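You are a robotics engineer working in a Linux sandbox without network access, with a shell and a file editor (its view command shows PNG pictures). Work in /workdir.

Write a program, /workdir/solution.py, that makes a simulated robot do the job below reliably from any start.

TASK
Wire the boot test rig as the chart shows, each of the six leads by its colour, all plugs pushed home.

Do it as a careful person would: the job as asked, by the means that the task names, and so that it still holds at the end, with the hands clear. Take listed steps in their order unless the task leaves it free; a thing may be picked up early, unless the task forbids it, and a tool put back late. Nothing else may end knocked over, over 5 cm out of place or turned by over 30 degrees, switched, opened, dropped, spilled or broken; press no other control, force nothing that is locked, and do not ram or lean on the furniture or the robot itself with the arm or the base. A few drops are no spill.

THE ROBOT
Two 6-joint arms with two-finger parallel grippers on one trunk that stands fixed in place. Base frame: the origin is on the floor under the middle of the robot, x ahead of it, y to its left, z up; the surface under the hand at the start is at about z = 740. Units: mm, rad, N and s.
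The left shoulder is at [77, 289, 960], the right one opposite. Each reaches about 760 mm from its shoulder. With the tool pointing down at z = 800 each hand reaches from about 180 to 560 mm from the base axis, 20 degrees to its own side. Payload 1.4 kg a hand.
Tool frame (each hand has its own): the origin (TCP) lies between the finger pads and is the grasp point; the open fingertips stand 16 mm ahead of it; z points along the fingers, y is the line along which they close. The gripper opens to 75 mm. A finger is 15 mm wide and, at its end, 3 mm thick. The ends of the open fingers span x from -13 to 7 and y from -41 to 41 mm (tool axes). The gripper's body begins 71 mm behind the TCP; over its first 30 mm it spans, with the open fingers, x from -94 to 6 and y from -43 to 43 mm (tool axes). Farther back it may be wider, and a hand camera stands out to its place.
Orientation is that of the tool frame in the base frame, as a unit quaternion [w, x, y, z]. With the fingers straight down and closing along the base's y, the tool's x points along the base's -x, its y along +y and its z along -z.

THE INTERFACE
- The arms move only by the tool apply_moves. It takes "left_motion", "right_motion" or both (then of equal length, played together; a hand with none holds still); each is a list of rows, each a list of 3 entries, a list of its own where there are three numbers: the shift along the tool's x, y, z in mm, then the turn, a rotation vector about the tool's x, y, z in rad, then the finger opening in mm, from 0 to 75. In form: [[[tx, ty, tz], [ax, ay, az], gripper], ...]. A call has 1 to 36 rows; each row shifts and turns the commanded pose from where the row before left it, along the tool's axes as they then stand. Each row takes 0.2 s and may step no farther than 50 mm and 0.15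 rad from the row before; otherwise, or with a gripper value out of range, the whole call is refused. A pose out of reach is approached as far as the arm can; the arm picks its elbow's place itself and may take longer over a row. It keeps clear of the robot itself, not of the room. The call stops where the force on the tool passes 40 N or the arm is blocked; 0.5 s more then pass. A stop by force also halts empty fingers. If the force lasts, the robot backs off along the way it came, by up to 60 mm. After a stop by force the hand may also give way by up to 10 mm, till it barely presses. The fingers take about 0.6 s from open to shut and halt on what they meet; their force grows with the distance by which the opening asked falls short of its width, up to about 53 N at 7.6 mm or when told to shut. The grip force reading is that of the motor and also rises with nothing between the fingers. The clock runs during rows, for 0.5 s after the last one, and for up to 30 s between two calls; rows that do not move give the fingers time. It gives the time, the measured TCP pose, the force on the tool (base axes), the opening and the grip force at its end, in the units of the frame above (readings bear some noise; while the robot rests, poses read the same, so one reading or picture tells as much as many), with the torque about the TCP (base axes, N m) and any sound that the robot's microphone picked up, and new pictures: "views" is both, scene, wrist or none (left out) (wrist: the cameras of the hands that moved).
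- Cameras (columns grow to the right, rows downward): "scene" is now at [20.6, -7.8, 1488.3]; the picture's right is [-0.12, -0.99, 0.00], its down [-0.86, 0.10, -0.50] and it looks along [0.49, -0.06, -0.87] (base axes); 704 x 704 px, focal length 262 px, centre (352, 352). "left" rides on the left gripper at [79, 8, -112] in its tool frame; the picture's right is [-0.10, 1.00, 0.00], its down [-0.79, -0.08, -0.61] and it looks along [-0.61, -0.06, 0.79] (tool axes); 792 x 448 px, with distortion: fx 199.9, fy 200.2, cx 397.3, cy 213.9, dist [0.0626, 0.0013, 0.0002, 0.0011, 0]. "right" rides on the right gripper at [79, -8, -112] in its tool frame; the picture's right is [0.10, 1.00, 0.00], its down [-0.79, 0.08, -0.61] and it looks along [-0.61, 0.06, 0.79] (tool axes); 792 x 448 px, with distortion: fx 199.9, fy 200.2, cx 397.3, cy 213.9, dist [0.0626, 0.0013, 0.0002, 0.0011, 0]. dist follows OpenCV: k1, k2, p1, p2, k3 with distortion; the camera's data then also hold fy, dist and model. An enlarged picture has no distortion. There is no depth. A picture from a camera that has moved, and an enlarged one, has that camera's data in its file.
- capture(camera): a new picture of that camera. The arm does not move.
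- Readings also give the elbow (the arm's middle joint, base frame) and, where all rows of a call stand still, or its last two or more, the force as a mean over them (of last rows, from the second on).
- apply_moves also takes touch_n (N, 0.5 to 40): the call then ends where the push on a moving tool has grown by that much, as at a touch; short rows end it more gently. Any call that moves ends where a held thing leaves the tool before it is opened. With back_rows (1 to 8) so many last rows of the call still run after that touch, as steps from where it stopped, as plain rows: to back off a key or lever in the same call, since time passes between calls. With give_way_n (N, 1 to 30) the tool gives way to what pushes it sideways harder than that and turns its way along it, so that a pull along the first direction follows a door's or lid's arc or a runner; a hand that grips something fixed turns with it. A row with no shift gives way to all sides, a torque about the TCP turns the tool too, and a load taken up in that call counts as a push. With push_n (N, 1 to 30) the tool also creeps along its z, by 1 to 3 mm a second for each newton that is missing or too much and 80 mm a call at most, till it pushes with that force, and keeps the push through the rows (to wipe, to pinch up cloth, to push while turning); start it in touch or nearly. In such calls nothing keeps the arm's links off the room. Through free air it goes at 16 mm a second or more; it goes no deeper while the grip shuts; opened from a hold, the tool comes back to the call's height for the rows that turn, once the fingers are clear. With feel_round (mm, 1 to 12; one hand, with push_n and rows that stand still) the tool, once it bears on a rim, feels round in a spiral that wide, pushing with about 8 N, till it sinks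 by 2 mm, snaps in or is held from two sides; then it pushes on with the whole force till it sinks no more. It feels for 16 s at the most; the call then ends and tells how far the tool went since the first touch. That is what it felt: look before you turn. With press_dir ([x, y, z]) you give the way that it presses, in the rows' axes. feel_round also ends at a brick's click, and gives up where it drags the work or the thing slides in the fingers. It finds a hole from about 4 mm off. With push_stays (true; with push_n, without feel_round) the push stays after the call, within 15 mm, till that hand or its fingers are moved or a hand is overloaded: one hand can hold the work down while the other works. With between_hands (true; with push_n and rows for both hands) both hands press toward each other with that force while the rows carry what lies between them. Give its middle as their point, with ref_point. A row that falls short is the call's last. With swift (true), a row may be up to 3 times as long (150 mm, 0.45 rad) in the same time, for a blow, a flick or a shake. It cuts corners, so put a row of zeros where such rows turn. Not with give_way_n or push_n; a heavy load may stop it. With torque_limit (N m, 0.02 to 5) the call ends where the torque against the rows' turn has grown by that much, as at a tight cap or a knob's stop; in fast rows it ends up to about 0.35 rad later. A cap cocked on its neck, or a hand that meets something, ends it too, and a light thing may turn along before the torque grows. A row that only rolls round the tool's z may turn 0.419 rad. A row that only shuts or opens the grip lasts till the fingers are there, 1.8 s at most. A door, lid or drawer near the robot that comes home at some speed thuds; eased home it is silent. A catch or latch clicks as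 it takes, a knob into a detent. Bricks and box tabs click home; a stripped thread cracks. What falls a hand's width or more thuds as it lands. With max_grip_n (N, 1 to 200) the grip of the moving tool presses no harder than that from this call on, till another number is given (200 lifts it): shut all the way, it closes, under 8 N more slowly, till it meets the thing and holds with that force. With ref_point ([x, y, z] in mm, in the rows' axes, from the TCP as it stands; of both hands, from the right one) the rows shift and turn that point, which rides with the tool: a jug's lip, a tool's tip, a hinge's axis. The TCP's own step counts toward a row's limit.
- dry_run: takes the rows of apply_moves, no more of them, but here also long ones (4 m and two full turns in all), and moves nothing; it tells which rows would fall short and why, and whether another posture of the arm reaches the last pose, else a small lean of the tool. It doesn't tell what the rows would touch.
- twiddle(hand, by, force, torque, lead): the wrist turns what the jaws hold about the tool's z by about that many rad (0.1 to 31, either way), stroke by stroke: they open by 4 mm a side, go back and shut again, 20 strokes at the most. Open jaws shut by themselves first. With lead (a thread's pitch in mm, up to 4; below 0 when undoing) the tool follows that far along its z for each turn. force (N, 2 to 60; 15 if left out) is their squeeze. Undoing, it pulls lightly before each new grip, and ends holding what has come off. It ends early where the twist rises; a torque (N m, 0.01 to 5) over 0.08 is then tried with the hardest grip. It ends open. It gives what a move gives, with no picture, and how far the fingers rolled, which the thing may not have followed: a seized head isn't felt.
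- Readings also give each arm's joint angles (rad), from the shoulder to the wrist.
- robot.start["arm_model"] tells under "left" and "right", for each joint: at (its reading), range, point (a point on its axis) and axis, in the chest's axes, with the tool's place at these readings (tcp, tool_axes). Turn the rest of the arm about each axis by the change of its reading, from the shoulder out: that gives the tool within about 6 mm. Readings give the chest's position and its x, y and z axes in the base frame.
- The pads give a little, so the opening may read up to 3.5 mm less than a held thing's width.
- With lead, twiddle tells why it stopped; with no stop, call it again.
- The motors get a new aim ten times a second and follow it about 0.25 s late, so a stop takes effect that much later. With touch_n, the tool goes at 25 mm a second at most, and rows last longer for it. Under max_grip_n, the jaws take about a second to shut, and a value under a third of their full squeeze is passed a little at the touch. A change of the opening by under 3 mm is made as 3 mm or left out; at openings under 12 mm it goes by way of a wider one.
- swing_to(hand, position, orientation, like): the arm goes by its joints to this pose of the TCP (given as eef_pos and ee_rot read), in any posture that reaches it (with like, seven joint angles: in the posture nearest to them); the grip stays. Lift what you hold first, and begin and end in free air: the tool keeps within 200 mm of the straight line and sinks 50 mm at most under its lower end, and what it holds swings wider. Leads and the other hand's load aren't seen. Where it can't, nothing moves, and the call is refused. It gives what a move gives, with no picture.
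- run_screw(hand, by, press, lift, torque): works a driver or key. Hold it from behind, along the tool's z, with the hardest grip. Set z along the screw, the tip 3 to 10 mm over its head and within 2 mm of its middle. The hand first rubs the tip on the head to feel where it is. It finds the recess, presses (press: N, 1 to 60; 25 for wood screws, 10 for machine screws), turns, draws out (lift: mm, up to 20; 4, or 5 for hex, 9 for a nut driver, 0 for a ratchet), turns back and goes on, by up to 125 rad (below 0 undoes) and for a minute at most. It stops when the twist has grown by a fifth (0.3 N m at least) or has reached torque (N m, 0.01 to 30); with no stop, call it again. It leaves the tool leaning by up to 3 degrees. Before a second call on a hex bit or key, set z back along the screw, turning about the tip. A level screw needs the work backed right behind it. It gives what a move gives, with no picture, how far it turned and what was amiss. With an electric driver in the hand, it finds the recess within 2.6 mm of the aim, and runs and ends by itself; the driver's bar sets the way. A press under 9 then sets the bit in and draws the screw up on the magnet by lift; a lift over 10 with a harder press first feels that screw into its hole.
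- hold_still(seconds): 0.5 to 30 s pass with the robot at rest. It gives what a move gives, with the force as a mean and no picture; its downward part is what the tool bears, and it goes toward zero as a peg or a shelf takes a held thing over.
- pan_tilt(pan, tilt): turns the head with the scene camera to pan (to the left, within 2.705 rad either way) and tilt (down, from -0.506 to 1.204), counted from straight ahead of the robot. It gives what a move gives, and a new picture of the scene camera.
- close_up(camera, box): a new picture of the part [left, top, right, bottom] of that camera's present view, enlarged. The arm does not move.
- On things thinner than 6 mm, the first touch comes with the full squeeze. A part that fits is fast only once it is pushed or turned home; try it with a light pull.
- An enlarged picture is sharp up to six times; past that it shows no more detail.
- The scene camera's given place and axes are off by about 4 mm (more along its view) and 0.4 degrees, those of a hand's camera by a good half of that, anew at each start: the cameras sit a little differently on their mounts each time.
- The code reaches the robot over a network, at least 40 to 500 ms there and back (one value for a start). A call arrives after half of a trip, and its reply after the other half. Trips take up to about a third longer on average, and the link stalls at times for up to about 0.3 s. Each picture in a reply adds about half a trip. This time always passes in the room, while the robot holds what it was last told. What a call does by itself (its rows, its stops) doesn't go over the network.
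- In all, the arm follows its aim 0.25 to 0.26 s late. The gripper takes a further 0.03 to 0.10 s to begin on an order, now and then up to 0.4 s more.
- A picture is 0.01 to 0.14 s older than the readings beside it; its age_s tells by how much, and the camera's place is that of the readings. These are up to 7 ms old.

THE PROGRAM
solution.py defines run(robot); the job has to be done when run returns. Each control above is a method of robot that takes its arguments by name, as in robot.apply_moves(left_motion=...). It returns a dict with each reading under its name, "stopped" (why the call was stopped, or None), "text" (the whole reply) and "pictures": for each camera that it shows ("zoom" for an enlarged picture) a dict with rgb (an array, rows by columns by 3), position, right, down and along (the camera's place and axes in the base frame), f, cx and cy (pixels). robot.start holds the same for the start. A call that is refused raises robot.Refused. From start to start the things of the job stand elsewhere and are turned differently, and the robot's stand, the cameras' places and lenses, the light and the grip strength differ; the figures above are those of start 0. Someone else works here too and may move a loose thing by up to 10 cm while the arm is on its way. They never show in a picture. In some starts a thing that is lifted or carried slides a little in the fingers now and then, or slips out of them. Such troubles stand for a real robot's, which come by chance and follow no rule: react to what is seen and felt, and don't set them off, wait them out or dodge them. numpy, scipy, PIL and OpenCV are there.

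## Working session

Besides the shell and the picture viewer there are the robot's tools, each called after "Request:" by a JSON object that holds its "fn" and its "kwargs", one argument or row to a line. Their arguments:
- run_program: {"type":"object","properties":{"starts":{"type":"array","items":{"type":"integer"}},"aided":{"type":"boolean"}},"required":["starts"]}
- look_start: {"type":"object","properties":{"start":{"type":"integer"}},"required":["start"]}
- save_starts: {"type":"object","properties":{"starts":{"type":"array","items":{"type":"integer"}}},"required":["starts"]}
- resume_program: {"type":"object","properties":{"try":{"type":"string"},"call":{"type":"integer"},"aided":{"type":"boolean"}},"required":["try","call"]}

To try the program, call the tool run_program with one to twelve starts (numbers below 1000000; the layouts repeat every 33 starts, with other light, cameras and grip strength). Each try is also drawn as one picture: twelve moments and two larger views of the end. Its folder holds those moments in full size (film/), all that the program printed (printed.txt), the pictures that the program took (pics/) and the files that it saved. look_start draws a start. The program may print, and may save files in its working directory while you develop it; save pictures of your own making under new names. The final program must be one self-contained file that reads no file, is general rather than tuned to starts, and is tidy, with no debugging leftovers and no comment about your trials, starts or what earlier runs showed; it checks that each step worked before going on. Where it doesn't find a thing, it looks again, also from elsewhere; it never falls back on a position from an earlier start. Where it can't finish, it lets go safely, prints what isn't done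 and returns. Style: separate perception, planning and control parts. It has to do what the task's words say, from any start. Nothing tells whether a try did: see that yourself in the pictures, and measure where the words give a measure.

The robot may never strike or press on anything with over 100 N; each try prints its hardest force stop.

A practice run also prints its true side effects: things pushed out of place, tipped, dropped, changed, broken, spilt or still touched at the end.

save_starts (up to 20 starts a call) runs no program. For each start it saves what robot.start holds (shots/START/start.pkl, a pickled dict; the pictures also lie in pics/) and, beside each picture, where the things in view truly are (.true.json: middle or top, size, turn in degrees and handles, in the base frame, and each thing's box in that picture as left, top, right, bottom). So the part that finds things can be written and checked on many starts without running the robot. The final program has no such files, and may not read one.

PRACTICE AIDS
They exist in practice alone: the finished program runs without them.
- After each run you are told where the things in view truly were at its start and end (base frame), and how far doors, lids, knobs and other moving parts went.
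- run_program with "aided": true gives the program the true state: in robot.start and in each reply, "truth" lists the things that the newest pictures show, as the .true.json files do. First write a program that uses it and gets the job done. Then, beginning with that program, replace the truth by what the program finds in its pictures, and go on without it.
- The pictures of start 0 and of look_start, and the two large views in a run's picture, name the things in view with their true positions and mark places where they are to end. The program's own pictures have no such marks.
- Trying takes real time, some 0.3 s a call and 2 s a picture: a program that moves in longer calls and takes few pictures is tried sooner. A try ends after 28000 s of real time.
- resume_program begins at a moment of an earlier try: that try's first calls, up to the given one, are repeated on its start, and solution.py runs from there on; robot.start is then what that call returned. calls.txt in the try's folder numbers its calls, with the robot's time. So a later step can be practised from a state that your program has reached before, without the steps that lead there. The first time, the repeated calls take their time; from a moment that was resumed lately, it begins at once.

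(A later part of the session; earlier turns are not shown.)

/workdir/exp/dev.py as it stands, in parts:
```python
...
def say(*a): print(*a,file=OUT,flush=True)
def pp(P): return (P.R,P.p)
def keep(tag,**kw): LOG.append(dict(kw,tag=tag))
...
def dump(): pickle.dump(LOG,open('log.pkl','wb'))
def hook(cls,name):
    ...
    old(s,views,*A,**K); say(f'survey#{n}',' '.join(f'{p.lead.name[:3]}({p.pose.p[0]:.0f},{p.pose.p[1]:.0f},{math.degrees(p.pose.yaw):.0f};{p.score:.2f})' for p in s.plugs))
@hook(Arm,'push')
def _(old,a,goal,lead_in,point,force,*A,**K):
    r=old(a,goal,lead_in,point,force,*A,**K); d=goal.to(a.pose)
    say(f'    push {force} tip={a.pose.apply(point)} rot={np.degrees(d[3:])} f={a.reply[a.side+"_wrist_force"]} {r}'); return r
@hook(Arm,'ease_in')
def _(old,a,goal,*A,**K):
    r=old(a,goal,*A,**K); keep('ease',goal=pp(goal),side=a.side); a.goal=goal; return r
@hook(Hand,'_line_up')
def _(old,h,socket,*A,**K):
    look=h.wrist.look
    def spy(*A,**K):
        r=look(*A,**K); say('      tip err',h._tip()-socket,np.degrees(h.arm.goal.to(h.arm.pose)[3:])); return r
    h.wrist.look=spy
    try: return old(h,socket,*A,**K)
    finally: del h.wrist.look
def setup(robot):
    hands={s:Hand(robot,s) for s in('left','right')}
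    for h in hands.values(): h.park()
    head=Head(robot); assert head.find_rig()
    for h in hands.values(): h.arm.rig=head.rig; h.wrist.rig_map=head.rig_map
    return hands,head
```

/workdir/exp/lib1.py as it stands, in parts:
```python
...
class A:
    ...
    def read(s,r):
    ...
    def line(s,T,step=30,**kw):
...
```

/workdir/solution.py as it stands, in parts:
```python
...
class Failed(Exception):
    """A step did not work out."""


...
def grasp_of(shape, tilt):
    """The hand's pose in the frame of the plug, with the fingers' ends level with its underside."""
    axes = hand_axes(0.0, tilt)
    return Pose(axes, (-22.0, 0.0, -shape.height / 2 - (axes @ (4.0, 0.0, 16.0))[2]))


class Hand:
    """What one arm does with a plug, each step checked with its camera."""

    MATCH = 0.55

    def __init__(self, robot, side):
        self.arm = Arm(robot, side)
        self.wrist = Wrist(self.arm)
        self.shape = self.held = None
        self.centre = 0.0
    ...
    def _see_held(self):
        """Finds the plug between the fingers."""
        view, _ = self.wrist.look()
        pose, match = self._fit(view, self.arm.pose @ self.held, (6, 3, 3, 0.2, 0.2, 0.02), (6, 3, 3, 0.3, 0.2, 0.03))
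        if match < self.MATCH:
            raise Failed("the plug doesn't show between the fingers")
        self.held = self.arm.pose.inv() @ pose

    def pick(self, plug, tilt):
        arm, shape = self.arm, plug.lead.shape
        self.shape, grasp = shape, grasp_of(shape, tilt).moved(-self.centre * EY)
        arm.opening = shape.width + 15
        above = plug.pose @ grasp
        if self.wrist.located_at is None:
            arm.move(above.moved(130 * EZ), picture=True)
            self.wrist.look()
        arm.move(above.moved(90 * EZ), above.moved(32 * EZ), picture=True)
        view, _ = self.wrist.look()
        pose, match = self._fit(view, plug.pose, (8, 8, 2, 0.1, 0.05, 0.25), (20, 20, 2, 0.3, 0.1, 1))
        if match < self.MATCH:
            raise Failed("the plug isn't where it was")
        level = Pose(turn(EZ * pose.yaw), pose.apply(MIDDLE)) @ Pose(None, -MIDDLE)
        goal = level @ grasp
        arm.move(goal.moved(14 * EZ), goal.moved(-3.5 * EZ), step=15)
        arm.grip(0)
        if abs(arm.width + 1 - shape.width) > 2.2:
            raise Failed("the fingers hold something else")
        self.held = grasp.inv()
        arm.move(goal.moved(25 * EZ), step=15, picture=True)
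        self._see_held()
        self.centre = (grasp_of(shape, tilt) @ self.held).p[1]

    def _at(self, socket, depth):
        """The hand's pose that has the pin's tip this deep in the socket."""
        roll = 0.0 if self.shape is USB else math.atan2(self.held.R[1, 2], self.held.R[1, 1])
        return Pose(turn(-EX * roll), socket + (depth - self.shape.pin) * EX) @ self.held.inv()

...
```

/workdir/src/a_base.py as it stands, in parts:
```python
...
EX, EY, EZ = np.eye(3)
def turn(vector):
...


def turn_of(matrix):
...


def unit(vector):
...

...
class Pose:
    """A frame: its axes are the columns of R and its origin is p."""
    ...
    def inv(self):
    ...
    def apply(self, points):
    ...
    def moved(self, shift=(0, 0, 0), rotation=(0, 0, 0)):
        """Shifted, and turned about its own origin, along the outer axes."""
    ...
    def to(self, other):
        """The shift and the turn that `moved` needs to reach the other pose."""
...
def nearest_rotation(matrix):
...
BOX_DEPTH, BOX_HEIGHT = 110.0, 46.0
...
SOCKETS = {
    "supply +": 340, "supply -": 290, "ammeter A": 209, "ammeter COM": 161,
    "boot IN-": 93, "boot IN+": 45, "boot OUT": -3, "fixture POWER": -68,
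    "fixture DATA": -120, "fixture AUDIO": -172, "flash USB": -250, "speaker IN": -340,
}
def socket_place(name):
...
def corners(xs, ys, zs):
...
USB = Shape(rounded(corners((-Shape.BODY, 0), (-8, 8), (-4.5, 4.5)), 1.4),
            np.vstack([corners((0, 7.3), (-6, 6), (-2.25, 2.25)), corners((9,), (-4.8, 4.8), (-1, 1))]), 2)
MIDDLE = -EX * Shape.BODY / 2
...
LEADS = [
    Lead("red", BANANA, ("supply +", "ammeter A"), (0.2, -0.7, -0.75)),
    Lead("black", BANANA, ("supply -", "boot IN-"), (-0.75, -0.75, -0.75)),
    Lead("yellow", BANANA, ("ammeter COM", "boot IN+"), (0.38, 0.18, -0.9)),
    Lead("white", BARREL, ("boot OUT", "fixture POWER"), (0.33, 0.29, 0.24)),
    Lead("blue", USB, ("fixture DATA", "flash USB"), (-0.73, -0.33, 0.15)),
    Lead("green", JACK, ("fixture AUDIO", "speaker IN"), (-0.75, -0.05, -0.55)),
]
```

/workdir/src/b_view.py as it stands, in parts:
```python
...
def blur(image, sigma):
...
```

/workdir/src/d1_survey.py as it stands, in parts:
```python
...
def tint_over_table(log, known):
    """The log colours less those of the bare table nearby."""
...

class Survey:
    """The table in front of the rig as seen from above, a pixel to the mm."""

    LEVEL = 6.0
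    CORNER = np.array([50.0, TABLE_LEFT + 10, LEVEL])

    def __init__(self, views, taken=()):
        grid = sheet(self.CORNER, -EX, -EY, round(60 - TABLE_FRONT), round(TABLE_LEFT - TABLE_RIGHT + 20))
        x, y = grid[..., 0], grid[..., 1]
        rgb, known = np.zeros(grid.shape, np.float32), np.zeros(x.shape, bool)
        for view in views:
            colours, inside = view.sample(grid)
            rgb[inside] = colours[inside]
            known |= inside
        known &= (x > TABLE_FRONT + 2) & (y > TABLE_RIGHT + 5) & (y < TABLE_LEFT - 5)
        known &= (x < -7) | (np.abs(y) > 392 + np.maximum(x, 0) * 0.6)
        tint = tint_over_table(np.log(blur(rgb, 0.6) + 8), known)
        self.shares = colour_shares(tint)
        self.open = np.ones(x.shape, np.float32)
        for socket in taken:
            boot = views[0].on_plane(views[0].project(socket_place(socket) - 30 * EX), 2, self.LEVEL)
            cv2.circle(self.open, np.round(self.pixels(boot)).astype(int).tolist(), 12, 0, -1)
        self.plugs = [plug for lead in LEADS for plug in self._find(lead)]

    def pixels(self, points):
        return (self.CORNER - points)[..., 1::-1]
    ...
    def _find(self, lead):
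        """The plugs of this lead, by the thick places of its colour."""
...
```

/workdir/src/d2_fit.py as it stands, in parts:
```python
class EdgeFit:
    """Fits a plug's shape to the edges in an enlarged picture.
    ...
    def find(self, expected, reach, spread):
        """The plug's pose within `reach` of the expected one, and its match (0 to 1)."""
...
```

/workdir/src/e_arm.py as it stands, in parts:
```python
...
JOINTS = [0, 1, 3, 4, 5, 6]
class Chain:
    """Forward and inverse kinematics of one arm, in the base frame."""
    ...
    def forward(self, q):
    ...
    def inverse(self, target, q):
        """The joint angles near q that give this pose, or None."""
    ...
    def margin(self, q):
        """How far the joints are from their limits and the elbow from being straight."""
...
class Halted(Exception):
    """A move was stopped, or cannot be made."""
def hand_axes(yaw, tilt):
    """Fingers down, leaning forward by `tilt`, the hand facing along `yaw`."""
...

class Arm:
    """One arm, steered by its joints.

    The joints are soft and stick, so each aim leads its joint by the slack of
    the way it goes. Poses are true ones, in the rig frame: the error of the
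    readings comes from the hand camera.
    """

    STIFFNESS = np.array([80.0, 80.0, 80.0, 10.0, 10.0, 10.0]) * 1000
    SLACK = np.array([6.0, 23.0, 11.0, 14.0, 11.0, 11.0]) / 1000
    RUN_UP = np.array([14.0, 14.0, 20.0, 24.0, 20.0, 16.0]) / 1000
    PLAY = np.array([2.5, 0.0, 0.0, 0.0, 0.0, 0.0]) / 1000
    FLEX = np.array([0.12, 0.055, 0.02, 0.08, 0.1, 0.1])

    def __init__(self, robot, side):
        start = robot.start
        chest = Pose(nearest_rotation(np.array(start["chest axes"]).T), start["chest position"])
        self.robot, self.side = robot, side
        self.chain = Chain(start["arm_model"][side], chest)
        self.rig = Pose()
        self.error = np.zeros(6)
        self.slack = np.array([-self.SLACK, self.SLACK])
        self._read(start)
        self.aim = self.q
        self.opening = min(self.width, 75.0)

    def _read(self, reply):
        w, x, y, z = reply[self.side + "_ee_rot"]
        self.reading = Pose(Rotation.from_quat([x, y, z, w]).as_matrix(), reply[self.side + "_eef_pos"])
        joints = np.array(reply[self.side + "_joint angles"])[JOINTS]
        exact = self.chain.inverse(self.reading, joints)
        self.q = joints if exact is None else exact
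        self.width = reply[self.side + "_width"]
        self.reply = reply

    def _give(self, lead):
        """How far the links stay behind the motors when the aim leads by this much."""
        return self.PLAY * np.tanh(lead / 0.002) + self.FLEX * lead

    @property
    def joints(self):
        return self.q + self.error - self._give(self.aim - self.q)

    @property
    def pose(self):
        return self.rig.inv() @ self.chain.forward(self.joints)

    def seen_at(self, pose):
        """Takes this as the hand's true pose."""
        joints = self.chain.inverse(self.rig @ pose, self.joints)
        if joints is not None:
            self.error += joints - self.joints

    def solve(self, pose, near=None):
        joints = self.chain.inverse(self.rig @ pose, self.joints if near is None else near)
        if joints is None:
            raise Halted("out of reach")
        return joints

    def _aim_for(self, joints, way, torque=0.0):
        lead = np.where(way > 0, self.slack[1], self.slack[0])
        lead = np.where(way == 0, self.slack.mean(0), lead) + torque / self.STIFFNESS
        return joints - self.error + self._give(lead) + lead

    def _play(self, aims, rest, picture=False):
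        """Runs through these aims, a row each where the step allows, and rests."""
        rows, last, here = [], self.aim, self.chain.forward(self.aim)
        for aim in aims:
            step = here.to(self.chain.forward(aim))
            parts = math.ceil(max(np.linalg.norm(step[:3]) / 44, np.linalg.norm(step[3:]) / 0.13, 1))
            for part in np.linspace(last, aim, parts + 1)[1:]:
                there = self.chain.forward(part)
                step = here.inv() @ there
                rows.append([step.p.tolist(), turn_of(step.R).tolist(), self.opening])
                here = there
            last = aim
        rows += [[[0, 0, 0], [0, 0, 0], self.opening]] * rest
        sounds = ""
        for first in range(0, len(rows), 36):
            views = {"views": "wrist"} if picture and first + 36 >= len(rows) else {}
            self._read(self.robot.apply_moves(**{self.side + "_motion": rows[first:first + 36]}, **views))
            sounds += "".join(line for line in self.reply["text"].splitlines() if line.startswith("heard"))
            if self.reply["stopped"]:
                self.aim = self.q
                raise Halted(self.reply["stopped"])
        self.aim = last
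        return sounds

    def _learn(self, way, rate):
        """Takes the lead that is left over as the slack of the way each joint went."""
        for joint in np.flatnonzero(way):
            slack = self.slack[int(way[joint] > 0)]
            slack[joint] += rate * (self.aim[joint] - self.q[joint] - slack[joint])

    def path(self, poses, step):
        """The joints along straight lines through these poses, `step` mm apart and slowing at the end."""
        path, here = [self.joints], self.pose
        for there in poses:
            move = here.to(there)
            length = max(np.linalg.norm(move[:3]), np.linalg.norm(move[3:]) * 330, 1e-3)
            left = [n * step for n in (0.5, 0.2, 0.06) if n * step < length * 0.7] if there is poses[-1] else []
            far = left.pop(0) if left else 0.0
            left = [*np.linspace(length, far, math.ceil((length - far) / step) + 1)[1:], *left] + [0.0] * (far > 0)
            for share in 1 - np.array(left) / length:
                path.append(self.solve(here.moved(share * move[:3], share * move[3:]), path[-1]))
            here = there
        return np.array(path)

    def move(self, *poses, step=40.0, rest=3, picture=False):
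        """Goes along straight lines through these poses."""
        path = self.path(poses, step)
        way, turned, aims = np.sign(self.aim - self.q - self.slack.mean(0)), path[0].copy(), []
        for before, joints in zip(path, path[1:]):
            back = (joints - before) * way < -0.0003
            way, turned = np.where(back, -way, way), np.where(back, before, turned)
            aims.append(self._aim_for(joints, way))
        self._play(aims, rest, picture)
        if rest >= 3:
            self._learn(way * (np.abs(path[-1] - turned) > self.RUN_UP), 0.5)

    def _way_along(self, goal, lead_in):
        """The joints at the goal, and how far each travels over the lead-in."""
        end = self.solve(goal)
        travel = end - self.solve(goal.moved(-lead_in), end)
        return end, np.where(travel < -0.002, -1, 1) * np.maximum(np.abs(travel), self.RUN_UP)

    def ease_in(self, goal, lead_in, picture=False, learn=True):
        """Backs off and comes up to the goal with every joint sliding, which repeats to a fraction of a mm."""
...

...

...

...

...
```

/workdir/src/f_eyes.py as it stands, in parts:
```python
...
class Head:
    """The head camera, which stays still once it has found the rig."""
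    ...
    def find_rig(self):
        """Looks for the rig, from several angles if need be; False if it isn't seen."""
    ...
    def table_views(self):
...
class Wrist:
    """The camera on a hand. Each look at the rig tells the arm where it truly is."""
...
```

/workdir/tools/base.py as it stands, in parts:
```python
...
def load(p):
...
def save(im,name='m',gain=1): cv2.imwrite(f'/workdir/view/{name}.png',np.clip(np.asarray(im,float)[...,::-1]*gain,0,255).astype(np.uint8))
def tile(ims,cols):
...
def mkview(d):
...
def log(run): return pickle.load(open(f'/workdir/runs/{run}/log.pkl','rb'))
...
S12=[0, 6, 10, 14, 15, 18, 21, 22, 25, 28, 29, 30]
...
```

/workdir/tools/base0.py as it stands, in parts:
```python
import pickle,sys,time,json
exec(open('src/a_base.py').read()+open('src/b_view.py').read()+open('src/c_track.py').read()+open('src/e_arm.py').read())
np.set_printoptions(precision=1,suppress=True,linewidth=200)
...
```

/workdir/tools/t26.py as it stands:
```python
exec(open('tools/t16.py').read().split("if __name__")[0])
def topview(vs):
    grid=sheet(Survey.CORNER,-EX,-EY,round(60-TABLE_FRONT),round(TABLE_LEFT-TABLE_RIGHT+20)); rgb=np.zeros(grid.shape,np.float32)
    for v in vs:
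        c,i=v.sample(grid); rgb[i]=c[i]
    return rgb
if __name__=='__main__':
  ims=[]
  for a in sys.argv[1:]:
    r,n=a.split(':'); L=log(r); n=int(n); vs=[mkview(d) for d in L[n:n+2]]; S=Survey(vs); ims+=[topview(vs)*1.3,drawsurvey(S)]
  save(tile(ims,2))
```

View /workdir/view/m.png

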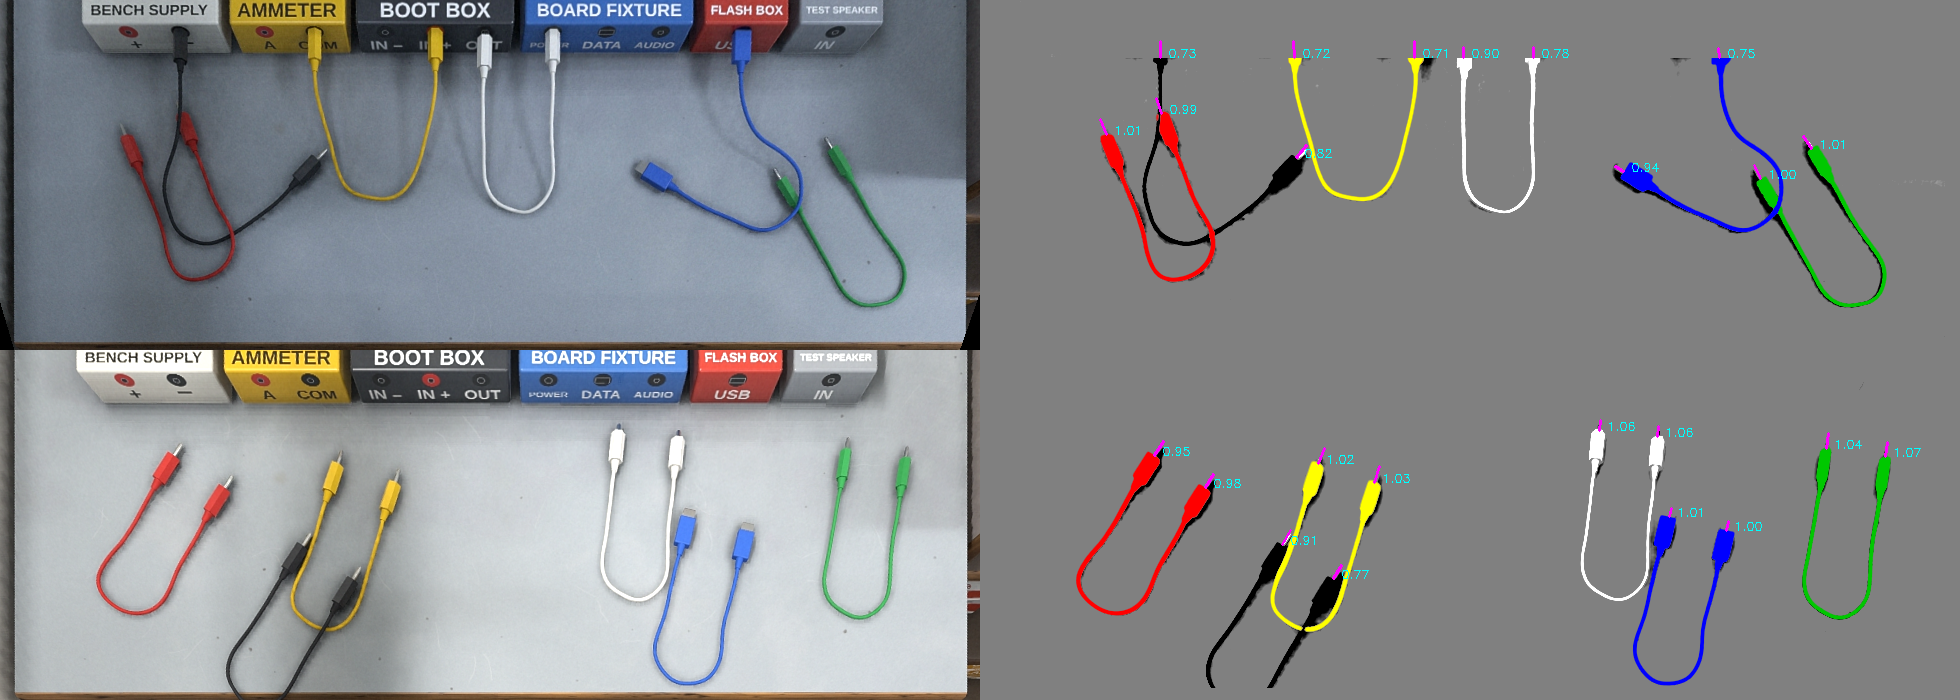

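```bash
cd /workdir && python - <<'EOF'
s=open('src/d1_survey.py').read()
s=s.replace("""        self.plugs = [plug for lead in LEADS for plug in self._find(lead)]
""","""        self.plugs = [plug for lead in LEADS for plug in self._find(lead)]
        self.shares[BLACK] = without_shadows(self.shares[BLACK])
""")
s=s.replace('''class Survey:''','''def without_shadows(share):
    """What is as thick as a cable and longer than a plug's shadow."""
    solid = ndimage.binary_opening(share > 0.8, np.ones((3, 3)))
    labels, _ = ndimage.label(solid)
    return (solid & (np.bincount(labels.ravel()) > 170)[labels]).astype(np.float32)


class Survey:''')
open('src/d1_survey.py','w').write(s)
s=open('src/a_base.py').read()
s=s.replace('''(-0.75, -0.05, -0.55)),
]
''','''(-0.75, -0.05, -0.55)),
]
BLACK = LEADS[1]
''')
open('src/a_base.py','w').write(s)

s=open('src/e_arm.py').read()
old=s[s.index('class Arm:'):]
new='''class Arm:
    """One arm, steered by its joints.

    The joints are soft and stick, so each aim leads its joint by the slack of
    the way it goes. Poses are true ones, in the rig frame: the error of the
    readings comes from the hand camera.
    """

    STIFFNESS = np.array([80.0, 80.0, 80.0, 10.0, 10.0, 10.0]) * 1000
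    SLACK = np.array([6.0, 23.0, 13.0, 15.0, 11.0, 11.0]) / 1000
    RUN_UP = np.array([16.0, 16.0, 22.0, 26.0, 22.0, 18.0]) / 1000
    PLAY = np.array([2.0, 0.0, 0.0, 0.0, 0.0, 0.0]) / 1000
    FLEX = np.array([0.12, 0.055, 0.02, 0.08, 0.1, 0.1])

    def __init__(self, robot, side):
        start = robot.start
        chest = Pose(nearest_rotation(np.array(start["chest axes"]).T), start["chest position"])
        self.robot, self.side = robot, side
        self.chain = Chain(start["arm_model"][side], chest)
        self.rig = Pose()
        self.error = np.zeros(6)
        self.slack = np.array([-self.SLACK, self.SLACK])
        self.snapped = self.adrift = False
        self._read(start)
        self.aim = self.q
        self.opening = min(self.width, 75.0)

    def _read(self, reply):
        w, x, y, z = reply[self.side + "_ee_rot"]
        self.reading = Pose(Rotation.from_quat([x, y, z, w]).as_matrix(), reply[self.side + "_eef_pos"])
        joints = np.array(reply[self.side + "_joint angles"])[JOINTS]
        exact = self.chain.inverse(self.reading, joints)
        self.q = joints if exact is None else exact
        self.width = reply[self.side + "_width"]
        self.snapped |= any(line.startswith("heard") and "snap" in line for line in reply["text"].splitlines())
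        self.reply = reply

    def _give(self, lead):
        """How far the links stay behind the motors when the aim leads by this much."""
        return self.PLAY * np.tanh(lead / 0.002) + self.FLEX * np.clip(lead, -2 * self.SLACK, 2 * self.SLACK)

    @property
    def joints(self):
        return self.q + self.error - self._give(self.aim - self.q)

    @property
    def pose(self):
        return self.rig.inv() @ self.chain.forward(self.joints)

    def seen_at(self, pose):
        """Takes this as the hand's true pose."""
        joints = self.chain.inverse(self.rig @ pose, self.joints)
        if joints is not None:
            self.error += joints - self.joints

    def solve(self, pose, near=None):
        joints = self.chain.inverse(self.rig @ pose, self.joints if near is None else near)
        if joints is None or self.chain.margin(joints - self.error) < 0:
            raise Halted("out of reach")
        return joints

    def path(self, poses, step):
        """The joints along straight lines through these poses, `step` mm apart and slowing at the end."""
        path, here = [self.joints], self.pose
        for there in poses:
            move = here.to(there)
            length = max(np.linalg.norm(move[:3]), np.linalg.norm(move[3:]) * 330, 1e-3)
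            left = [n * step for n in (0.5, 0.2, 0.06) if n * step < length * 0.7] if there is poses[-1] else []
            far = left.pop(0) if left else 0.0
            left = [*np.linspace(length, far, math.ceil((length - far) / step) + 1)[1:], *left] + [0.0] * (far > 0)
            for share in 1 - np.array(left) / length:
                path.append(self.solve(here.moved(share * move[:3], share * move[3:]), path[-1]))
            here = there
        return np.array(path)

    def _aim_for(self, joints, way, torque=0.0):
        lead = np.where(way > 0, self.slack[1], self.slack[0])
        lead = np.where(way == 0, self.slack.mean(0), lead) + torque / self.STIFFNESS
        return joints - self.error + self._give(lead) + lead

    def _learn(self, way, rate):
        """Takes the lead that is left over as the slack of the way each joint went."""
        for joint in np.flatnonzero(way):
            slack = self.slack[int(way[joint] > 0)]
            seen = np.clip((self.aim - self.q)[joint] * way[joint] / self.SLACK[joint], 0.2, 2.0)
            slack[joint] += rate * (seen * way[joint] * self.SLACK[joint] - slack[joint])

    def _play(self, aims, rest, picture=False):
        """Runs through these aims, a row each where the step allows, and rests."""
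        rows, last, here = [], self.aim, self.chain.forward(self.aim)
        for aim in aims:
            step = here.to(self.chain.forward(aim))
            parts = math.ceil(max(np.linalg.norm(step[:3]) / 44, np.linalg.norm(step[3:]) / 0.13, 1))
            for part in np.linspace(last, aim, parts + 1)[1:]:
                there = self.chain.forward(part)
                step = here.inv() @ there
                rows.append([step.p.tolist(), turn_of(step.R).tolist(), self.opening])
                here = there
            last = aim
        rows += [[[0, 0, 0], [0, 0, 0], self.opening]] * rest
        for first in range(0, len(rows), 36):
            views = {"views": "wrist"} if picture and first + 36 >= len(rows) else {}
            self._read(self.robot.apply_moves(**{self.side + "_motion": rows[first:first + 36]}, **views))
            if self.reply["stopped"]:
                self.aim, self.adrift = self.q, True
                raise Halted(self.reply["stopped"])
        self.aim = last

    def move(self, *poses, step=40.0, picture=False, free=True):
        """Goes along straight lines through these poses; `free` says that it ends in free air."""
        path = self.path(poses, step)
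        way, turned, aims = np.sign(self.aim - self.q - self.slack.mean(0)), path[0].copy(), []
        for before, joints in zip(path, path[1:]):
            back = (joints - before) * way < -0.0003
            way, turned = np.where(back, -way, way), np.where(back, before, turned)
            aims.append(self._aim_for(joints, way))
        self._play(aims, 3, picture)
        if free:
            self._learn(way * (np.abs(path[-1] - turned) > self.RUN_UP), 0.3)

    def _way_along(self, goal, lead_in):
        """The joints at the goal, and how far each travels over the lead-in."""
        end = self.solve(goal)
        travel = end - self.solve(goal.moved(-lead_in), end)
        return end, np.where(travel < -0.002, -1, 1) * np.maximum(np.abs(travel), self.RUN_UP)

    def ease_in(self, goal, lead_in, rate):
        """Backs off and comes up to the goal with every joint sliding, and learns from where it ends."""
        end, travel = self._way_along(goal, lead_in)
        way, start = np.sign(travel), end - travel
        aims = [self._aim_for(start, np.sign(start - self.joints))] * 2
        aims += [self._aim_for(start + share * travel, way) for share in (0.1, 0.4, 0.7, 1.0)]
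        self._play(aims, 3, picture=True)
        self._learn(way, rate)

    def push(self, goal, lead_in, point, force, picture=False):
        """Holds the hand at the goal, pressing along the lead-in at this point of the tool."""
        end, travel = self._way_along(goal, lead_in)
        pose, jacobian = self.chain.jacobian(end)
        force = self.rig.R @ unit(lead_in) * force
        torque = jacobian.T @ np.r_[force, np.cross(pose.R @ point, force)]
        aim = self._aim_for(end, np.sign(travel), torque)
        self._play(np.linspace(self.aim, aim, 4)[1:], 2, picture)

    def relax(self):
        """Stays where it is and presses on nothing."""
        self._play(np.linspace(self.aim, self._aim_for(self.joints, np.zeros(6)), 4)[1:], 1)

    def grip(self, opening):
        self.opening = float(opening)
        self._play([], 3)

    def zero_aim(self):
        """Gives the present aim anew as an absolute pose, as rows only tell steps."""
        pose = self.chain.forward(self.aim)
        x, y, z, w = Rotation.from_matrix(pose.R).as_quat()
        like = np.insert(self.aim, 2, 0.0).tolist()
        self._read(self.robot.swing_to(hand=self.side, position=pose.p.tolist(), orientation=[w, x, y, z], like=like))
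        self.adrift = False
'''
s=s.replace(old,new); open('src/e_arm.py','w').write(s)
EOF
cat > src/g_hand.py <<'EOF'


class Failed(Exception):
    """A step did not work out."""


def level(pose):
    """The plug at the same place and heading, neither pitched nor rolled."""
    return Pose(turn(EZ * pose.yaw), pose.apply(MIDDLE)) @ Pose(None, -MIDDLE)


def grasp_of(shape, tilt, backwards=False):
    """The hand's pose in the frame of the plug, with the fingers' ends level with its underside."""
    axes = hand_axes(0.0, tilt)
    lowest = min((axes @ (x, 0.0, 16.0))[2] for x in (4.0, -10.0))
    ahead = Pose(axes, (-3 - 10 * math.sin(tilt), 0.0, -shape.height / 2 - lowest))
    return Pose(turn(EZ * math.pi * backwards), MIDDLE) @ ahead


class Hand:
    """What one arm does with a plug, each step checked with its camera."""

    MATCH = 0.6
    CARRY = 30.0
    LEAD_IN = 11 * EX

    def __init__(self, robot, side):
        self.arm = Arm(robot, side)
        self.wrist = Wrist(self.arm)
        self.shape = self.held = None
        self.centre = 0.0

    def park(self):
        arm, here = self.arm, self.arm.pose
        place = (360.0, 300.0 if arm.side == "left" else -300.0, 1080.0)
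        arm.move(here.moved(max(140 - here.p[2], 0) * EZ), arm.rig.inv() @ Pose(hand_axes(0.0, 0.35), place))
        if arm.adrift:
            arm.zero_aim()

    def _fit(self, view, expected, reach, spread):
        zoom = self.wrist.zoom(view, expected.apply(corners((-45, self.shape.pin + 5), (-14, 14), (-10, 10))))
        return EdgeFit(zoom, self.shape).find(expected, reach, spread)

    def _see_held(self):
        """Finds the plug between the fingers."""
        view, _ = self.wrist.look()
        expected = self.arm.pose @ self.held
        for reach in ((6, 3, 3, 0.5, 0.15, 0.02), (14, 3, 8, 0.5, 0.6, 0.03)):
            pose, match = self._fit(view, expected, reach, (10, 3, 6, 1, 0.4, 0.03))
            if match > self.MATCH:
                self.held = self.arm.pose.inv() @ pose
                return
        raise Failed("the plug doesn't show between the fingers")

    def _hover(self, goal):
        """Brings the open hand over the pose of a grasp and looks."""
        arm, wrist = self.arm, self.wrist
        arm.opening = self.shape.width + 15
        high = goal.moved(max(130 - goal.p[2], 40) * EZ)
        if wrist.located_at is None or np.linalg.norm((wrist.located_at - (high @ wrist.mount).p)[:2]) > 160:
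            arm.move(high, picture=True)
            wrist.look()
        arm.move(high, goal.moved(32 * EZ), picture=True)
        return wrist.look()[0]

    def _take(self, pose, grasp):
        """Comes down round the plug and shuts the fingers."""
        arm = self.arm
        goal = (level(pose) @ grasp).moved(-1.5 * EZ) @ Pose(None, self.centre * EY)
        for _ in range(3):
            arm.move(goal.moved(14 * EZ), goal, step=15, free=False)
            off = (goal.inv() @ arm.pose).p
            if np.linalg.norm(off) < 3.5:
                break
        arm.grip(0)
        self.held = arm.pose.inv() @ level(pose)
        self.held.p[1] = -self.centre
        if not 0.75 * self.shape.width - 1 < arm.width < self.shape.width + 0.5:
            raise Failed("the fingers don't hold the plug alone")

    def pick(self, plug, grasp):
        arm, self.shape = self.arm, plug.lead.shape
        view = self._hover(plug.pose @ grasp)
        pose, match = self._fit(view, plug.pose, (8, 8, 2, 0.5, 0.05, 0.25), (20, 20, 2, 1, 0.1, 1))
        if match < self.MATCH:
            raise Failed("the plug isn't where it was")
        self._take(pose, grasp)
        arm.move(arm.pose.moved(25 * EZ), step=15, picture=True)
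        self._see_held()
        self.centre = -self.held.apply(MIDDLE)[1]

    def put_down(self, pose):
        arm = self.arm
        goal, here = pose @ self.held.inv(), arm.pose
        height = max(here.p[2], goal.p[2] + 45)
        arm.move(here.moved((height - here.p[2]) * EZ), goal.moved((height - goal.p[2]) * EZ), goal.moved(25 * EZ),
                 step=25, picture=True)
        self.wrist.look()
        arm.move(goal, step=15, free=False)
        self.let_go()

    def let_go(self):
        self.arm.grip(self.shape.width + 14)
        self.held = None

    def _at(self, socket, depth):
        """The hand's pose that has the pin's tip this deep in the socket."""
        across = self.held.R[1]
        roll = 0.0 if self.shape is USB else math.atan2(across[2], across[1])
        return Pose(turn(-EX * roll), socket + (depth - self.shape.pin) * EX) @ self.held.inv()

    def _tip(self):
        return (self.arm.pose @ self.held).apply(EX * self.shape.pin)

    def _push(self, socket, force, picture=False):
        goal = self._at(socket, min(self._tip()[0] + 4, self.shape.pin))
        try:
            self.arm.push(goal, self.LEAD_IN, self.held.apply(EX * self.shape.pin), force, picture)
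        except Halted:
            if self.arm.width < 4:
                raise

    def _enter(self, socket):
        """Starts the pin in the socket."""
        arm = self.arm
        for attempt in range(10):
            arm.ease_in(self._at(socket, -1.5), self.LEAD_IN, max(0.9 / (1 + attempt), 0.3))
            _, located = self.wrist.look()
            off = self._tip() - socket
            if not located or np.linalg.norm(off[1:]) > 1.3 + 0.1 * attempt or off[0] < -5:
                continue
            self._push(socket, 2)
            self._push(socket, 5, picture=True)
            self._see_held()
            if self._tip()[0] > 2.2:
                return
            self._withdraw(socket)
        raise Failed("the pin doesn't find the socket")

    def _withdraw(self, socket):
        self.arm.relax()
        self.arm.move(self._at(socket, -15.0), step=8, free=False)

    def _press_home(self, socket):
        """Pushes harder till the plug snaps in, and then once more."""
        for force in (10, 15, 20, 26, 32):
            last = self.arm.snapped
            self._push(socket, force)
            if last or (self.arm.snapped and force > 15):
                break
        self.arm.relax()
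        self.let_go()
        self.arm.move(self.arm.pose.moved((-8, 0, 30)), step=15, picture=True)

    def plug_in(self, socket):
        """Carries the held plug to the socket, pushes it in and lets go."""
        arm = self.arm
        front, here = self._at(socket, -20.0), arm.pose
        above = front.moved(self.CARRY * EZ)
        arm.move(here.moved((above.p[2] - here.p[2]) * EZ), above, front, step=25, picture=True)
        self._see_held()
        arm.snapped = False
        self._enter(socket)
        self._press_home(socket)

    def see_seated(self, shape, socket):
        """The plug in this socket as the camera shows it from here, or None."""
        self.shape = shape
        view, _ = self.wrist.look()
        expected = Pose(None, socket - 3 * EX)
        pose, match = self._fit(view, expected, (7, 1, 1.5, 0.5, 0.06, 0.03), (8, 0.4, 0.6, 1, 0.05, 0.03))
        return pose if match > self.MATCH else None

    def visit(self, shape, socket, grasp):
        self.shape = shape
        self._hover(Pose(None, socket) @ grasp)

    def press_again(self, pose, socket, grasp):
        """Takes a plug that sticks out of its socket and pushes it home."""
        self._take(pose, grasp)
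        self._see_held()
        self.arm.snapped = False
        self._push(socket, 5)
        self._press_home(socket)

    def give_up(self):
        """Sets down what the fingers hold, clear of the rig, and opens them."""
        arm = self.arm
        if self.held is not None and arm.width > 3:
            arm.relax()
            plug = arm.pose @ self.held
            back = max(plug.p[0] + 60, 0) if plug.p[2] > 20 else 0
            down = plug.p[2] - self.shape.height / 2 - 1
            arm.move(arm.pose.moved(-back * EX), arm.pose.moved(-back * EX - down * EZ), step=12, free=False)
        if self.shape is not None:
            self.let_go()
EOF
cat > src/h_plan.py <<'EOF'

# ---------------------------------------------------------------- planning

# low and high corner of the rig, the board on it, the chart, the wall and the cabinet
FURNITURE = [
    ((0, -380, 0), (BOX_DEPTH, 380, BOX_HEIGHT)),
    ((35, -200, 0), (BOX_DEPTH, -40, 62)),
    ((165, -400, 0), (400, 400, 500)),
    ((-600, 485, -100), (400, 700, 700)),
    ((-145, -900, -100), (400, -490, 205)),
]

# balls round the hand and its camera: tool x, y, z and radius
HAND_BALLS = np.array([(x, side * y, z, radius) for side in (-1, 1) for x, y, z, radius in (
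    (-3, 16, 8, 7), (-4, 19, -12, 11), (-8, 24, -40, 17), (-10, 28, -82, 18), (-45, 28, -86, 18), (-80, 28, -86, 18),
    (79, 8, -112, 30), (40, 0, -115, 32), (0, 0, -140, 42), (40, 0, -170, 42), (20, 0, -240, 50))], float)


@dataclass(eq=False)
class Step:
    """A plug is taken, and goes into a socket or to a better place on the table."""
    cost: float
    plug: Plug
    hand: Hand
    grasp: Pose
    socket: str = None
    place: Pose = None


class Planner:
    """Chooses the next step from what lies on the table."""

    def __init__(self, hands, survey, taken, setbacks):
        self.hands, self.survey, self.taken, self.setbacks = hands, survey, taken, setbacks
        plugs = [(socket_place(name) + (-55, -8, -12), socket_place(name) + (0, 8, 8)) for name in taken]
        self.low, self.high = np.array(FURNITURE + plugs, float).transpose(1, 0, 2)

    def clearance(self, pose):
        balls = pose.apply(HAND_BALLS[:, :3])[:, None]
        gaps = np.linalg.norm(np.maximum(np.maximum(self.low - balls, balls - self.high), 0), axis=-1)
        return (gaps.min(1) - HAND_BALLS[:, 3]).min()

    def reaches(self, hand, poses):
        """Whether the parked hand gets through these poses with some room in its joints."""
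        arm = hand.arm
        try:
            path = arm.path(poses, 70.0)
        except Halted:
            return False
        return min(arm.chain.margin(joints - arm.error) for joints in path) > 0.14

    def feasible(self, step):
        start = step.plug.pose @ step.grasp
        end = (step.place or Pose(None, socket_place(step.socket))) @ step.grasp
        lifted = [start.moved(height * EZ) for height in (115, 0, 55)]
        return (self.clearance(start) > 3 and (step.socket is not None or self.clearance(end) > 3)
                and self.reaches(step.hand, [*lifted, end.moved((-25, 0, 30)), end, end.moved(90 * EZ)]))

    def hindrance(self, plug):
        """How badly other things lie where the fingers go down, or over the plug."""
        survey, side = self.survey, plug.lead.shape.width / 2
        others = [lead for lead in LEADS if lead is not plug.lead]
        beside = sum(survey.clutter(plug.pose, (-25, -3), ys, others) for ys in ((side, side + 9), (-side - 9, -side)))
        own = sum(survey.clutter(plug.pose, (-25, -3), ys, [plug.lead])
                  for ys in ((side + 6, side + 10), (-side - 10, -side - 6)))
        over = survey.clutter(plug.pose, (-30, plug.lead.shape.pin), (-3, 3), others)
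        return min(max(beside + own - 8, 0) / 25, 3) + min(max(over - 6, 0) / 10, 2)

    def covers(self, lead):
        """How many other plugs this lead will lie near once it is wired."""
        ends = np.array([SOCKETS[name] for name in lead.sockets])
        half, angle = np.ptp(ends) / 2, np.linspace(0, math.pi, 40)
        loop = np.c_[-38 - (134 - 0.45 * half) * np.sin(angle) ** 0.7, ends.mean() + half * np.cos(angle)]
        return sum(np.linalg.norm(loop - plug.pose.apply(MIDDLE)[:2], axis=1).min() < 28
                   for plug in self.survey.plugs if plug.lead is not lead)

    def sockets_for(self, plug):
        """The free sockets of its lead, each with the cost of crossing the other plug's way."""
        free = [name for name in plug.lead.sockets if name not in self.taken]
        mates = [other for other in self.survey.plugs if other.lead is plug.lead and other is not plug]
        if len(free) < 2 or not mates:
            return [(name, 0.0) for name in free]
        left = plug.pose.p[1] > mates[0].pose.p[1]
        return [(free[0], 0.0 if left else 3.0), (free[1], 3.0 if left else 0.0)]

    def places_for(self, plug, socket):
        """Spots in front of the socket to set the plug down on, each with its cost."""
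        shape, others = plug.lead.shape, [lead for lead in LEADS if lead is not plug.lead]
        goal = socket_place(socket)
        places = []
        for x in (-70, -100, -130):
            for share in (1.0, 0.8, 0.6, 0.3):
                y = np.clip(plug.pose.p[1] + share * (goal[1] - plug.pose.p[1]), -390, 380)
                for rest in (0.0, 0.3, 0.6):
                    place = Pose(turn(EZ * rest * plug.pose.yaw), (x, y, shape.height / 2))
                    clutter = self.survey.clutter(place, (-30, 10), (-20, 20), others)
                    places.append((min(clutter / 80, 2) + 2 * abs(place.yaw) + 0.8 * (1 - share) - 0.004 * x, place))
        return sorted(places, key=lambda place: place[0])

    def steps_for(self, plug):
        shape, lead = plug.lead.shape, plug.lead
        begun = any(name in self.taken for name in lead.sockets)
        cost = (self.hindrance(plug) + 0.6 * self.covers(lead) - 1.5 * begun + 2 * max(0.8 - plug.score, 0)
                + 0.7 * self.setbacks[lead])
        for socket, crossing in self.sockets_for(plug):
            goal = socket_place(socket)
            way = cost + crossing + 0.008 * np.linalg.norm(goal - plug.pose.p)
            places = None if crossing else self.places_for(plug, socket)
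            for hand in self.hands:
                across = (hand.arm.rig.apply((goal + plug.pose.p) / 2)[1]) * (1 if hand.arm.side == "right" else -1)
                base = way + 0.004 * max(across + 60, 0)
                for tilt, extra in ((0.52, 0.0), (0.3, 0.5)):
                    yield Step(base + extra, plug, hand, grasp_of(shape, tilt), socket=socket)
                for tilt, extra in ((0.4, 0.0), (0.0, 0.2)):
                    for backwards in (False, True):
                        for spot, place in places or ():
                            yield Step(base + 4 + extra + spot, plug, hand, grasp_of(shape, tilt, backwards), place=place)

    def next_step(self):
        plugs = []
        for lead in LEADS:
            free = sum(name not in self.taken for name in lead.sockets)
            plugs += [plug for plug in self.survey.plugs if plug.lead is lead][:free]
        steps = sorted((step for plug in plugs for step in self.steps_for(plug)), key=lambda step: step.cost)
        return next((step for step in steps if self.feasible(step)), None)

    def hand_for(self, shape, socket):
        """The hand, and its grasp, that best reaches a plug in this socket."""
        grasp, goal = grasp_of(shape, 0.52), Pose(None, socket_place(socket))
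        on_left = self.hands[0].arm.rig.apply(goal.p)[1] > 0
        return next(hand for hand in self.hands if (hand.arm.side == "left") == on_left), grasp


class Job:
    """Wires the rig plug by plug, looking at the table anew before each step."""

    GAP = 1.6

    def __init__(self, robot):
        self.robot = robot
        self.head = Head(robot)
        self.hands = [Hand(robot, side) for side in ("left", "right")]
        self.taken, self.home = set(), set()
        self.setbacks = dict.fromkeys(LEADS, 0)

    def begin(self):
        for hand in self.hands:
            hand.park()
        if not self.head.find_rig():
            return False
        for hand in self.hands:
            hand.arm.rig, hand.wrist.rig_map = self.head.rig, self.head.rig_map
        return True

    def check(self, hand, lead, socket, grasp):
        """Looks at the socket from above it, and pushes its plug again if that isn't home."""
        place = socket_place(socket)
        for tries_left in (2, 1, 0):
            pose = hand.see_seated(lead.shape, place)
            if pose is None:
                self.taken.discard(socket)
                raise Failed("no plug shows in " + socket)
            if pose.p[0] > -self.GAP:
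                self.home.add(socket)
                return
            if tries_left:
                hand.press_again(pose, place, grasp)

    def carry_out(self, step):
        hand = step.hand
        hand.pick(step.plug, step.grasp)
        if step.socket is None:
            hand.put_down(step.place)
            return
        hand.plug_in(socket_place(step.socket))
        self.taken.add(step.socket)
        self.check(hand, step.plug.lead, step.socket, step.grasp)

    def wire(self):
        idle = 0
        for _ in range(60):
            if len(self.taken) == len(SOCKETS) or idle > 2:
                break
            survey = Survey(self.head.table_views(), self.taken)
            step = Planner(self.hands, survey, self.taken, self.setbacks).next_step()
            idle = idle + 1 if step is None else 0
            if step is None:
                continue
            try:
                self.carry_out(step)
            except (Failed, Halted) as trouble:
                print(f"{step.plug.lead.name} lead: {trouble}")
                self.setbacks[step.plug.lead] += 1
                step.hand.give_up()
            step.hand.park()


def run(robot):
    job = Job(robot)
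    if job.begin():
        job.wire()
    missing = [name for name in SOCKETS if name not in job.home]
    print("Not plugged home: " + ", ".join(missing) if missing else "All twelve plugs are home.")
EOF
python - <<'EOF'
s=open('/workdir/exp/dev.py').read()
s=s[:s.index("@hook(Arm,'push')")]+'''@hook(Arm,'push')
def _(old,a,goal,lead_in,point,force,*A,**K):
    try: old(a,goal,lead_in,point,force,*A,**K)
    finally:
        d=goal.to(a.pose); say(f'    push {force} tip={a.pose.apply(point)} rot={np.degrees(d[3:])} f={a.reply[a.side+"_wrist_force"]}')
@hook(Arm,'_read')
def _(old,a,r):
    old(a,r); h=[l for l in r['text'].splitlines() if l.startswith('heard')]
    if h or r['stopped']: say('    !!',r['time_s'],h,r['stopped'])
@hook(Arm,'ease_in')
def _(old,a,goal,*A,**K):
    r=old(a,goal,*A,**K); keep('ease',goal=pp(goal),side=a.side); a.goal=goal; return r
@hook(Hand,'_enter')
def _(old,h,socket,*A,**K):
    look=h.wrist.look
    def spy(*A,**K):
        r=look(*A,**K); say('      tip err',h._tip()-socket,np.degrees(h.arm.goal.to(h.arm.pose)[3:])); return r
    h.wrist.look=spy
    try: return old(h,socket,*A,**K)
    finally: del h.wrist.look
@hook(Job,'carry_out')
def _(old,j,s):
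    say(f'== {s.plug.lead.name} at {s.plug.pose.p[:2]} yaw {math.degrees(s.plug.pose.yaw):.0f} {s.hand.arm.side} cost {s.cost:.2f} tilt {math.degrees(math.acos(-s.grasp.R[2,2])):.0f} back {s.grasp.R[0,0]>0} ->',s.socket or (s.place.p,round(math.degrees(s.place.yaw))))
    try: old(j,s)
    except Exception as e: say('  FAILED',repr(e)); raise
_run=run
def run(robot):
    try: _run(robot)
    finally: dump()
'''
open('/workdir/exp/dev.py','w').write(s); open('/workdir/exp/full.py','w').write('')
EOF
cat > tools/t27.py <<'EOF'
exec(open('tools/base.py').read())
class Rb: pass
def mkhands(s,F):
    rb=Rb(); rb.start=pickle.load(open(f'shots/{s%33}/start.pkl','rb')); hands=[Hand(rb,x) for x in('left','right')]
    for h in hands:
        a=h.arm; a.q=a.aim=a.path([Pose(hand_axes(0.0, 0.35),(360.0, 300.0 if a.side == "left" else -300.0, 1080.0))],50)[-1]; a.rig=F
    return hands
if __name__=='__main__':
  for s in S12:
    L=log(f'014_start{s}'); F=Pose(*L[0]['rig']); S=Survey([mkview(d) for d in L if d['tag']=='table']); hands=mkhands(s,F)
    P=Planner(hands,S,set(),dict.fromkeys(LEADS,0)); t=time.time(); st=P.next_step(); t=time.time()-t
    out=[]
    for p in S.plugs:
        b=next((x for x in sorted(P.steps_for(p),key=lambda x:x.cost) if P.feasible(x)),None)
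        out.append(f'{p.lead.name[:3]}:{P.hindrance(p):.1f}'+('-' if b is None else b.hand.arm.side[0]+('' if b.socket else 'P')+('' if b.grasp.R[2,2]>-0.9 else 'v')))
    print(s,f'{t:.1f}',st.socket,' '.join(out))
EOF
python tools/t27.py
```

```text
0 0.2 fixture POWER red:0.0l red:0.0l bla:1.4l bla:1.0l yel:0.0l yel:0.0l whi:0.0r whi:0.0r blu:0.0r blu:0.0r gre:3.9r gre:4.0r
6 0.2 fixture DATA red:1.2l red:0.1l bla:0.0l bla:0.0l yel:0.0l yel:0.0l whi:0.0r whi:0.0r blu:0.0r blu:0.0r gre:0.0r gre:0.0r
10 0.2 supply - red:1.4l red:1.4l bla:0.0l bla:0.0l yel:0.0l yel:0.0l whi:0.0r whi:0.3r blu:0.0r blu:0.0r gre:0.0r gre:0.0r
14 0.2 boot IN+ red:0.0l red:0.0l bla:0.0l bla:0.0l yel:0.0l yel:0.0l whi:0.0l whi:2.8r blu:0.0r blu:0.0r gre:1.0rv gre:1.5-
15 0.2 flash USB red:2.0l red:5.0l bla:0.0l bla:0.0l yel:0.0l yel:0.0l whi:0.0r whi:0.0r blu:0.0r blu:0.0r gre:0.0r gre:0.0r
18 0.2 flash USB red:0.4l red:0.5lPv bla:0.0l bla:0.0l yel:0.0l yel:0.0l whi:0.0l whi:0.0r blu:0.0r blu:0.0r gre:0.0r gre:0.0r
21 0.2 boot OUT red:0.5l red:0.8l bla:0.0l bla:0.0l yel:0.0l yel:1.4l whi:0.0l whi:0.0l blu:0.0r blu:0.0r gre:0.0r gre:0.0r
22 0.2 supply - red:0.0l red:0.0l bla:0.0l bla:0.0l yel:0.0l yel:0.0l whi:0.0r whi:0.0l blu:0.0r blu:0.0r gre:0.8rv gre:0.8-
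25 0.2 boot IN+ red:1.5l red:2.0lv bla:0.0l bla:0.0l yel:0.0l yel:0.0l whi:0.0l whi:0.0r blu:1.6r blu:0.0r gre:0.0r gre:0.0r
28 0.2 ammeter COM red:1.4l red:1.8l bla:4.6l bla:4.2l yel:0.0l yel:0.0l whi:0.0r whi:0.0l blu:0.4r blu:0.0r gre:0.0r gre:0.0r
29 0.2 fixture POWER red:2.0l red:1.7l bla:0.0l bla:0.0l yel:0.4l yel:0.0l whi:0.0r whi:0.0r blu:0.0r blu:0.0r gre:0.0r gre:0.0r
30 0.2 boot IN- red:2.0l red:2.0l bla:0.0l bla:0.0l yel:0.0l yel:0.0r whi:3.0r whi:0.0r blu:0.0r blu:0.0r gre:0.0r gre:0.0r
```

```bash
cd /workdir && cat > tools/t28.py <<'EOF'
exec(open('tools/t26.py').read().split("if __name__=='__main__':\n  ims")[0])
ims=[]
for s in (0,10,29,15):
    L=log(f'014_start{s}'); vs=[mkview(d) for d in L if d['tag']=='table']; rgb=topview(vs); known=np.zeros(rgb.shape[:2],bool); known[60:335,20:-20]=1
    t=tint_over_table(np.log(blur(rgb,0.6)+8),known).mean(-1)
    im=cv2.applyColorMap(np.clip(-t*255/1.2,0,255).astype(np.uint8),cv2.COLORMAP_JET)[50:,:,::-1]; ims.append(im)
im=cv2.applyColorMap(np.tile(np.linspace(0,255,240).astype(np.uint8),(14,1)),cv2.COLORMAP_JET)[...,::-1]; ims[0]=ims[0].copy(); ims[0][:14,:240]=im
save(tile(ims,2))
EOF
python tools/t28.py
```

```text
(no output)
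```

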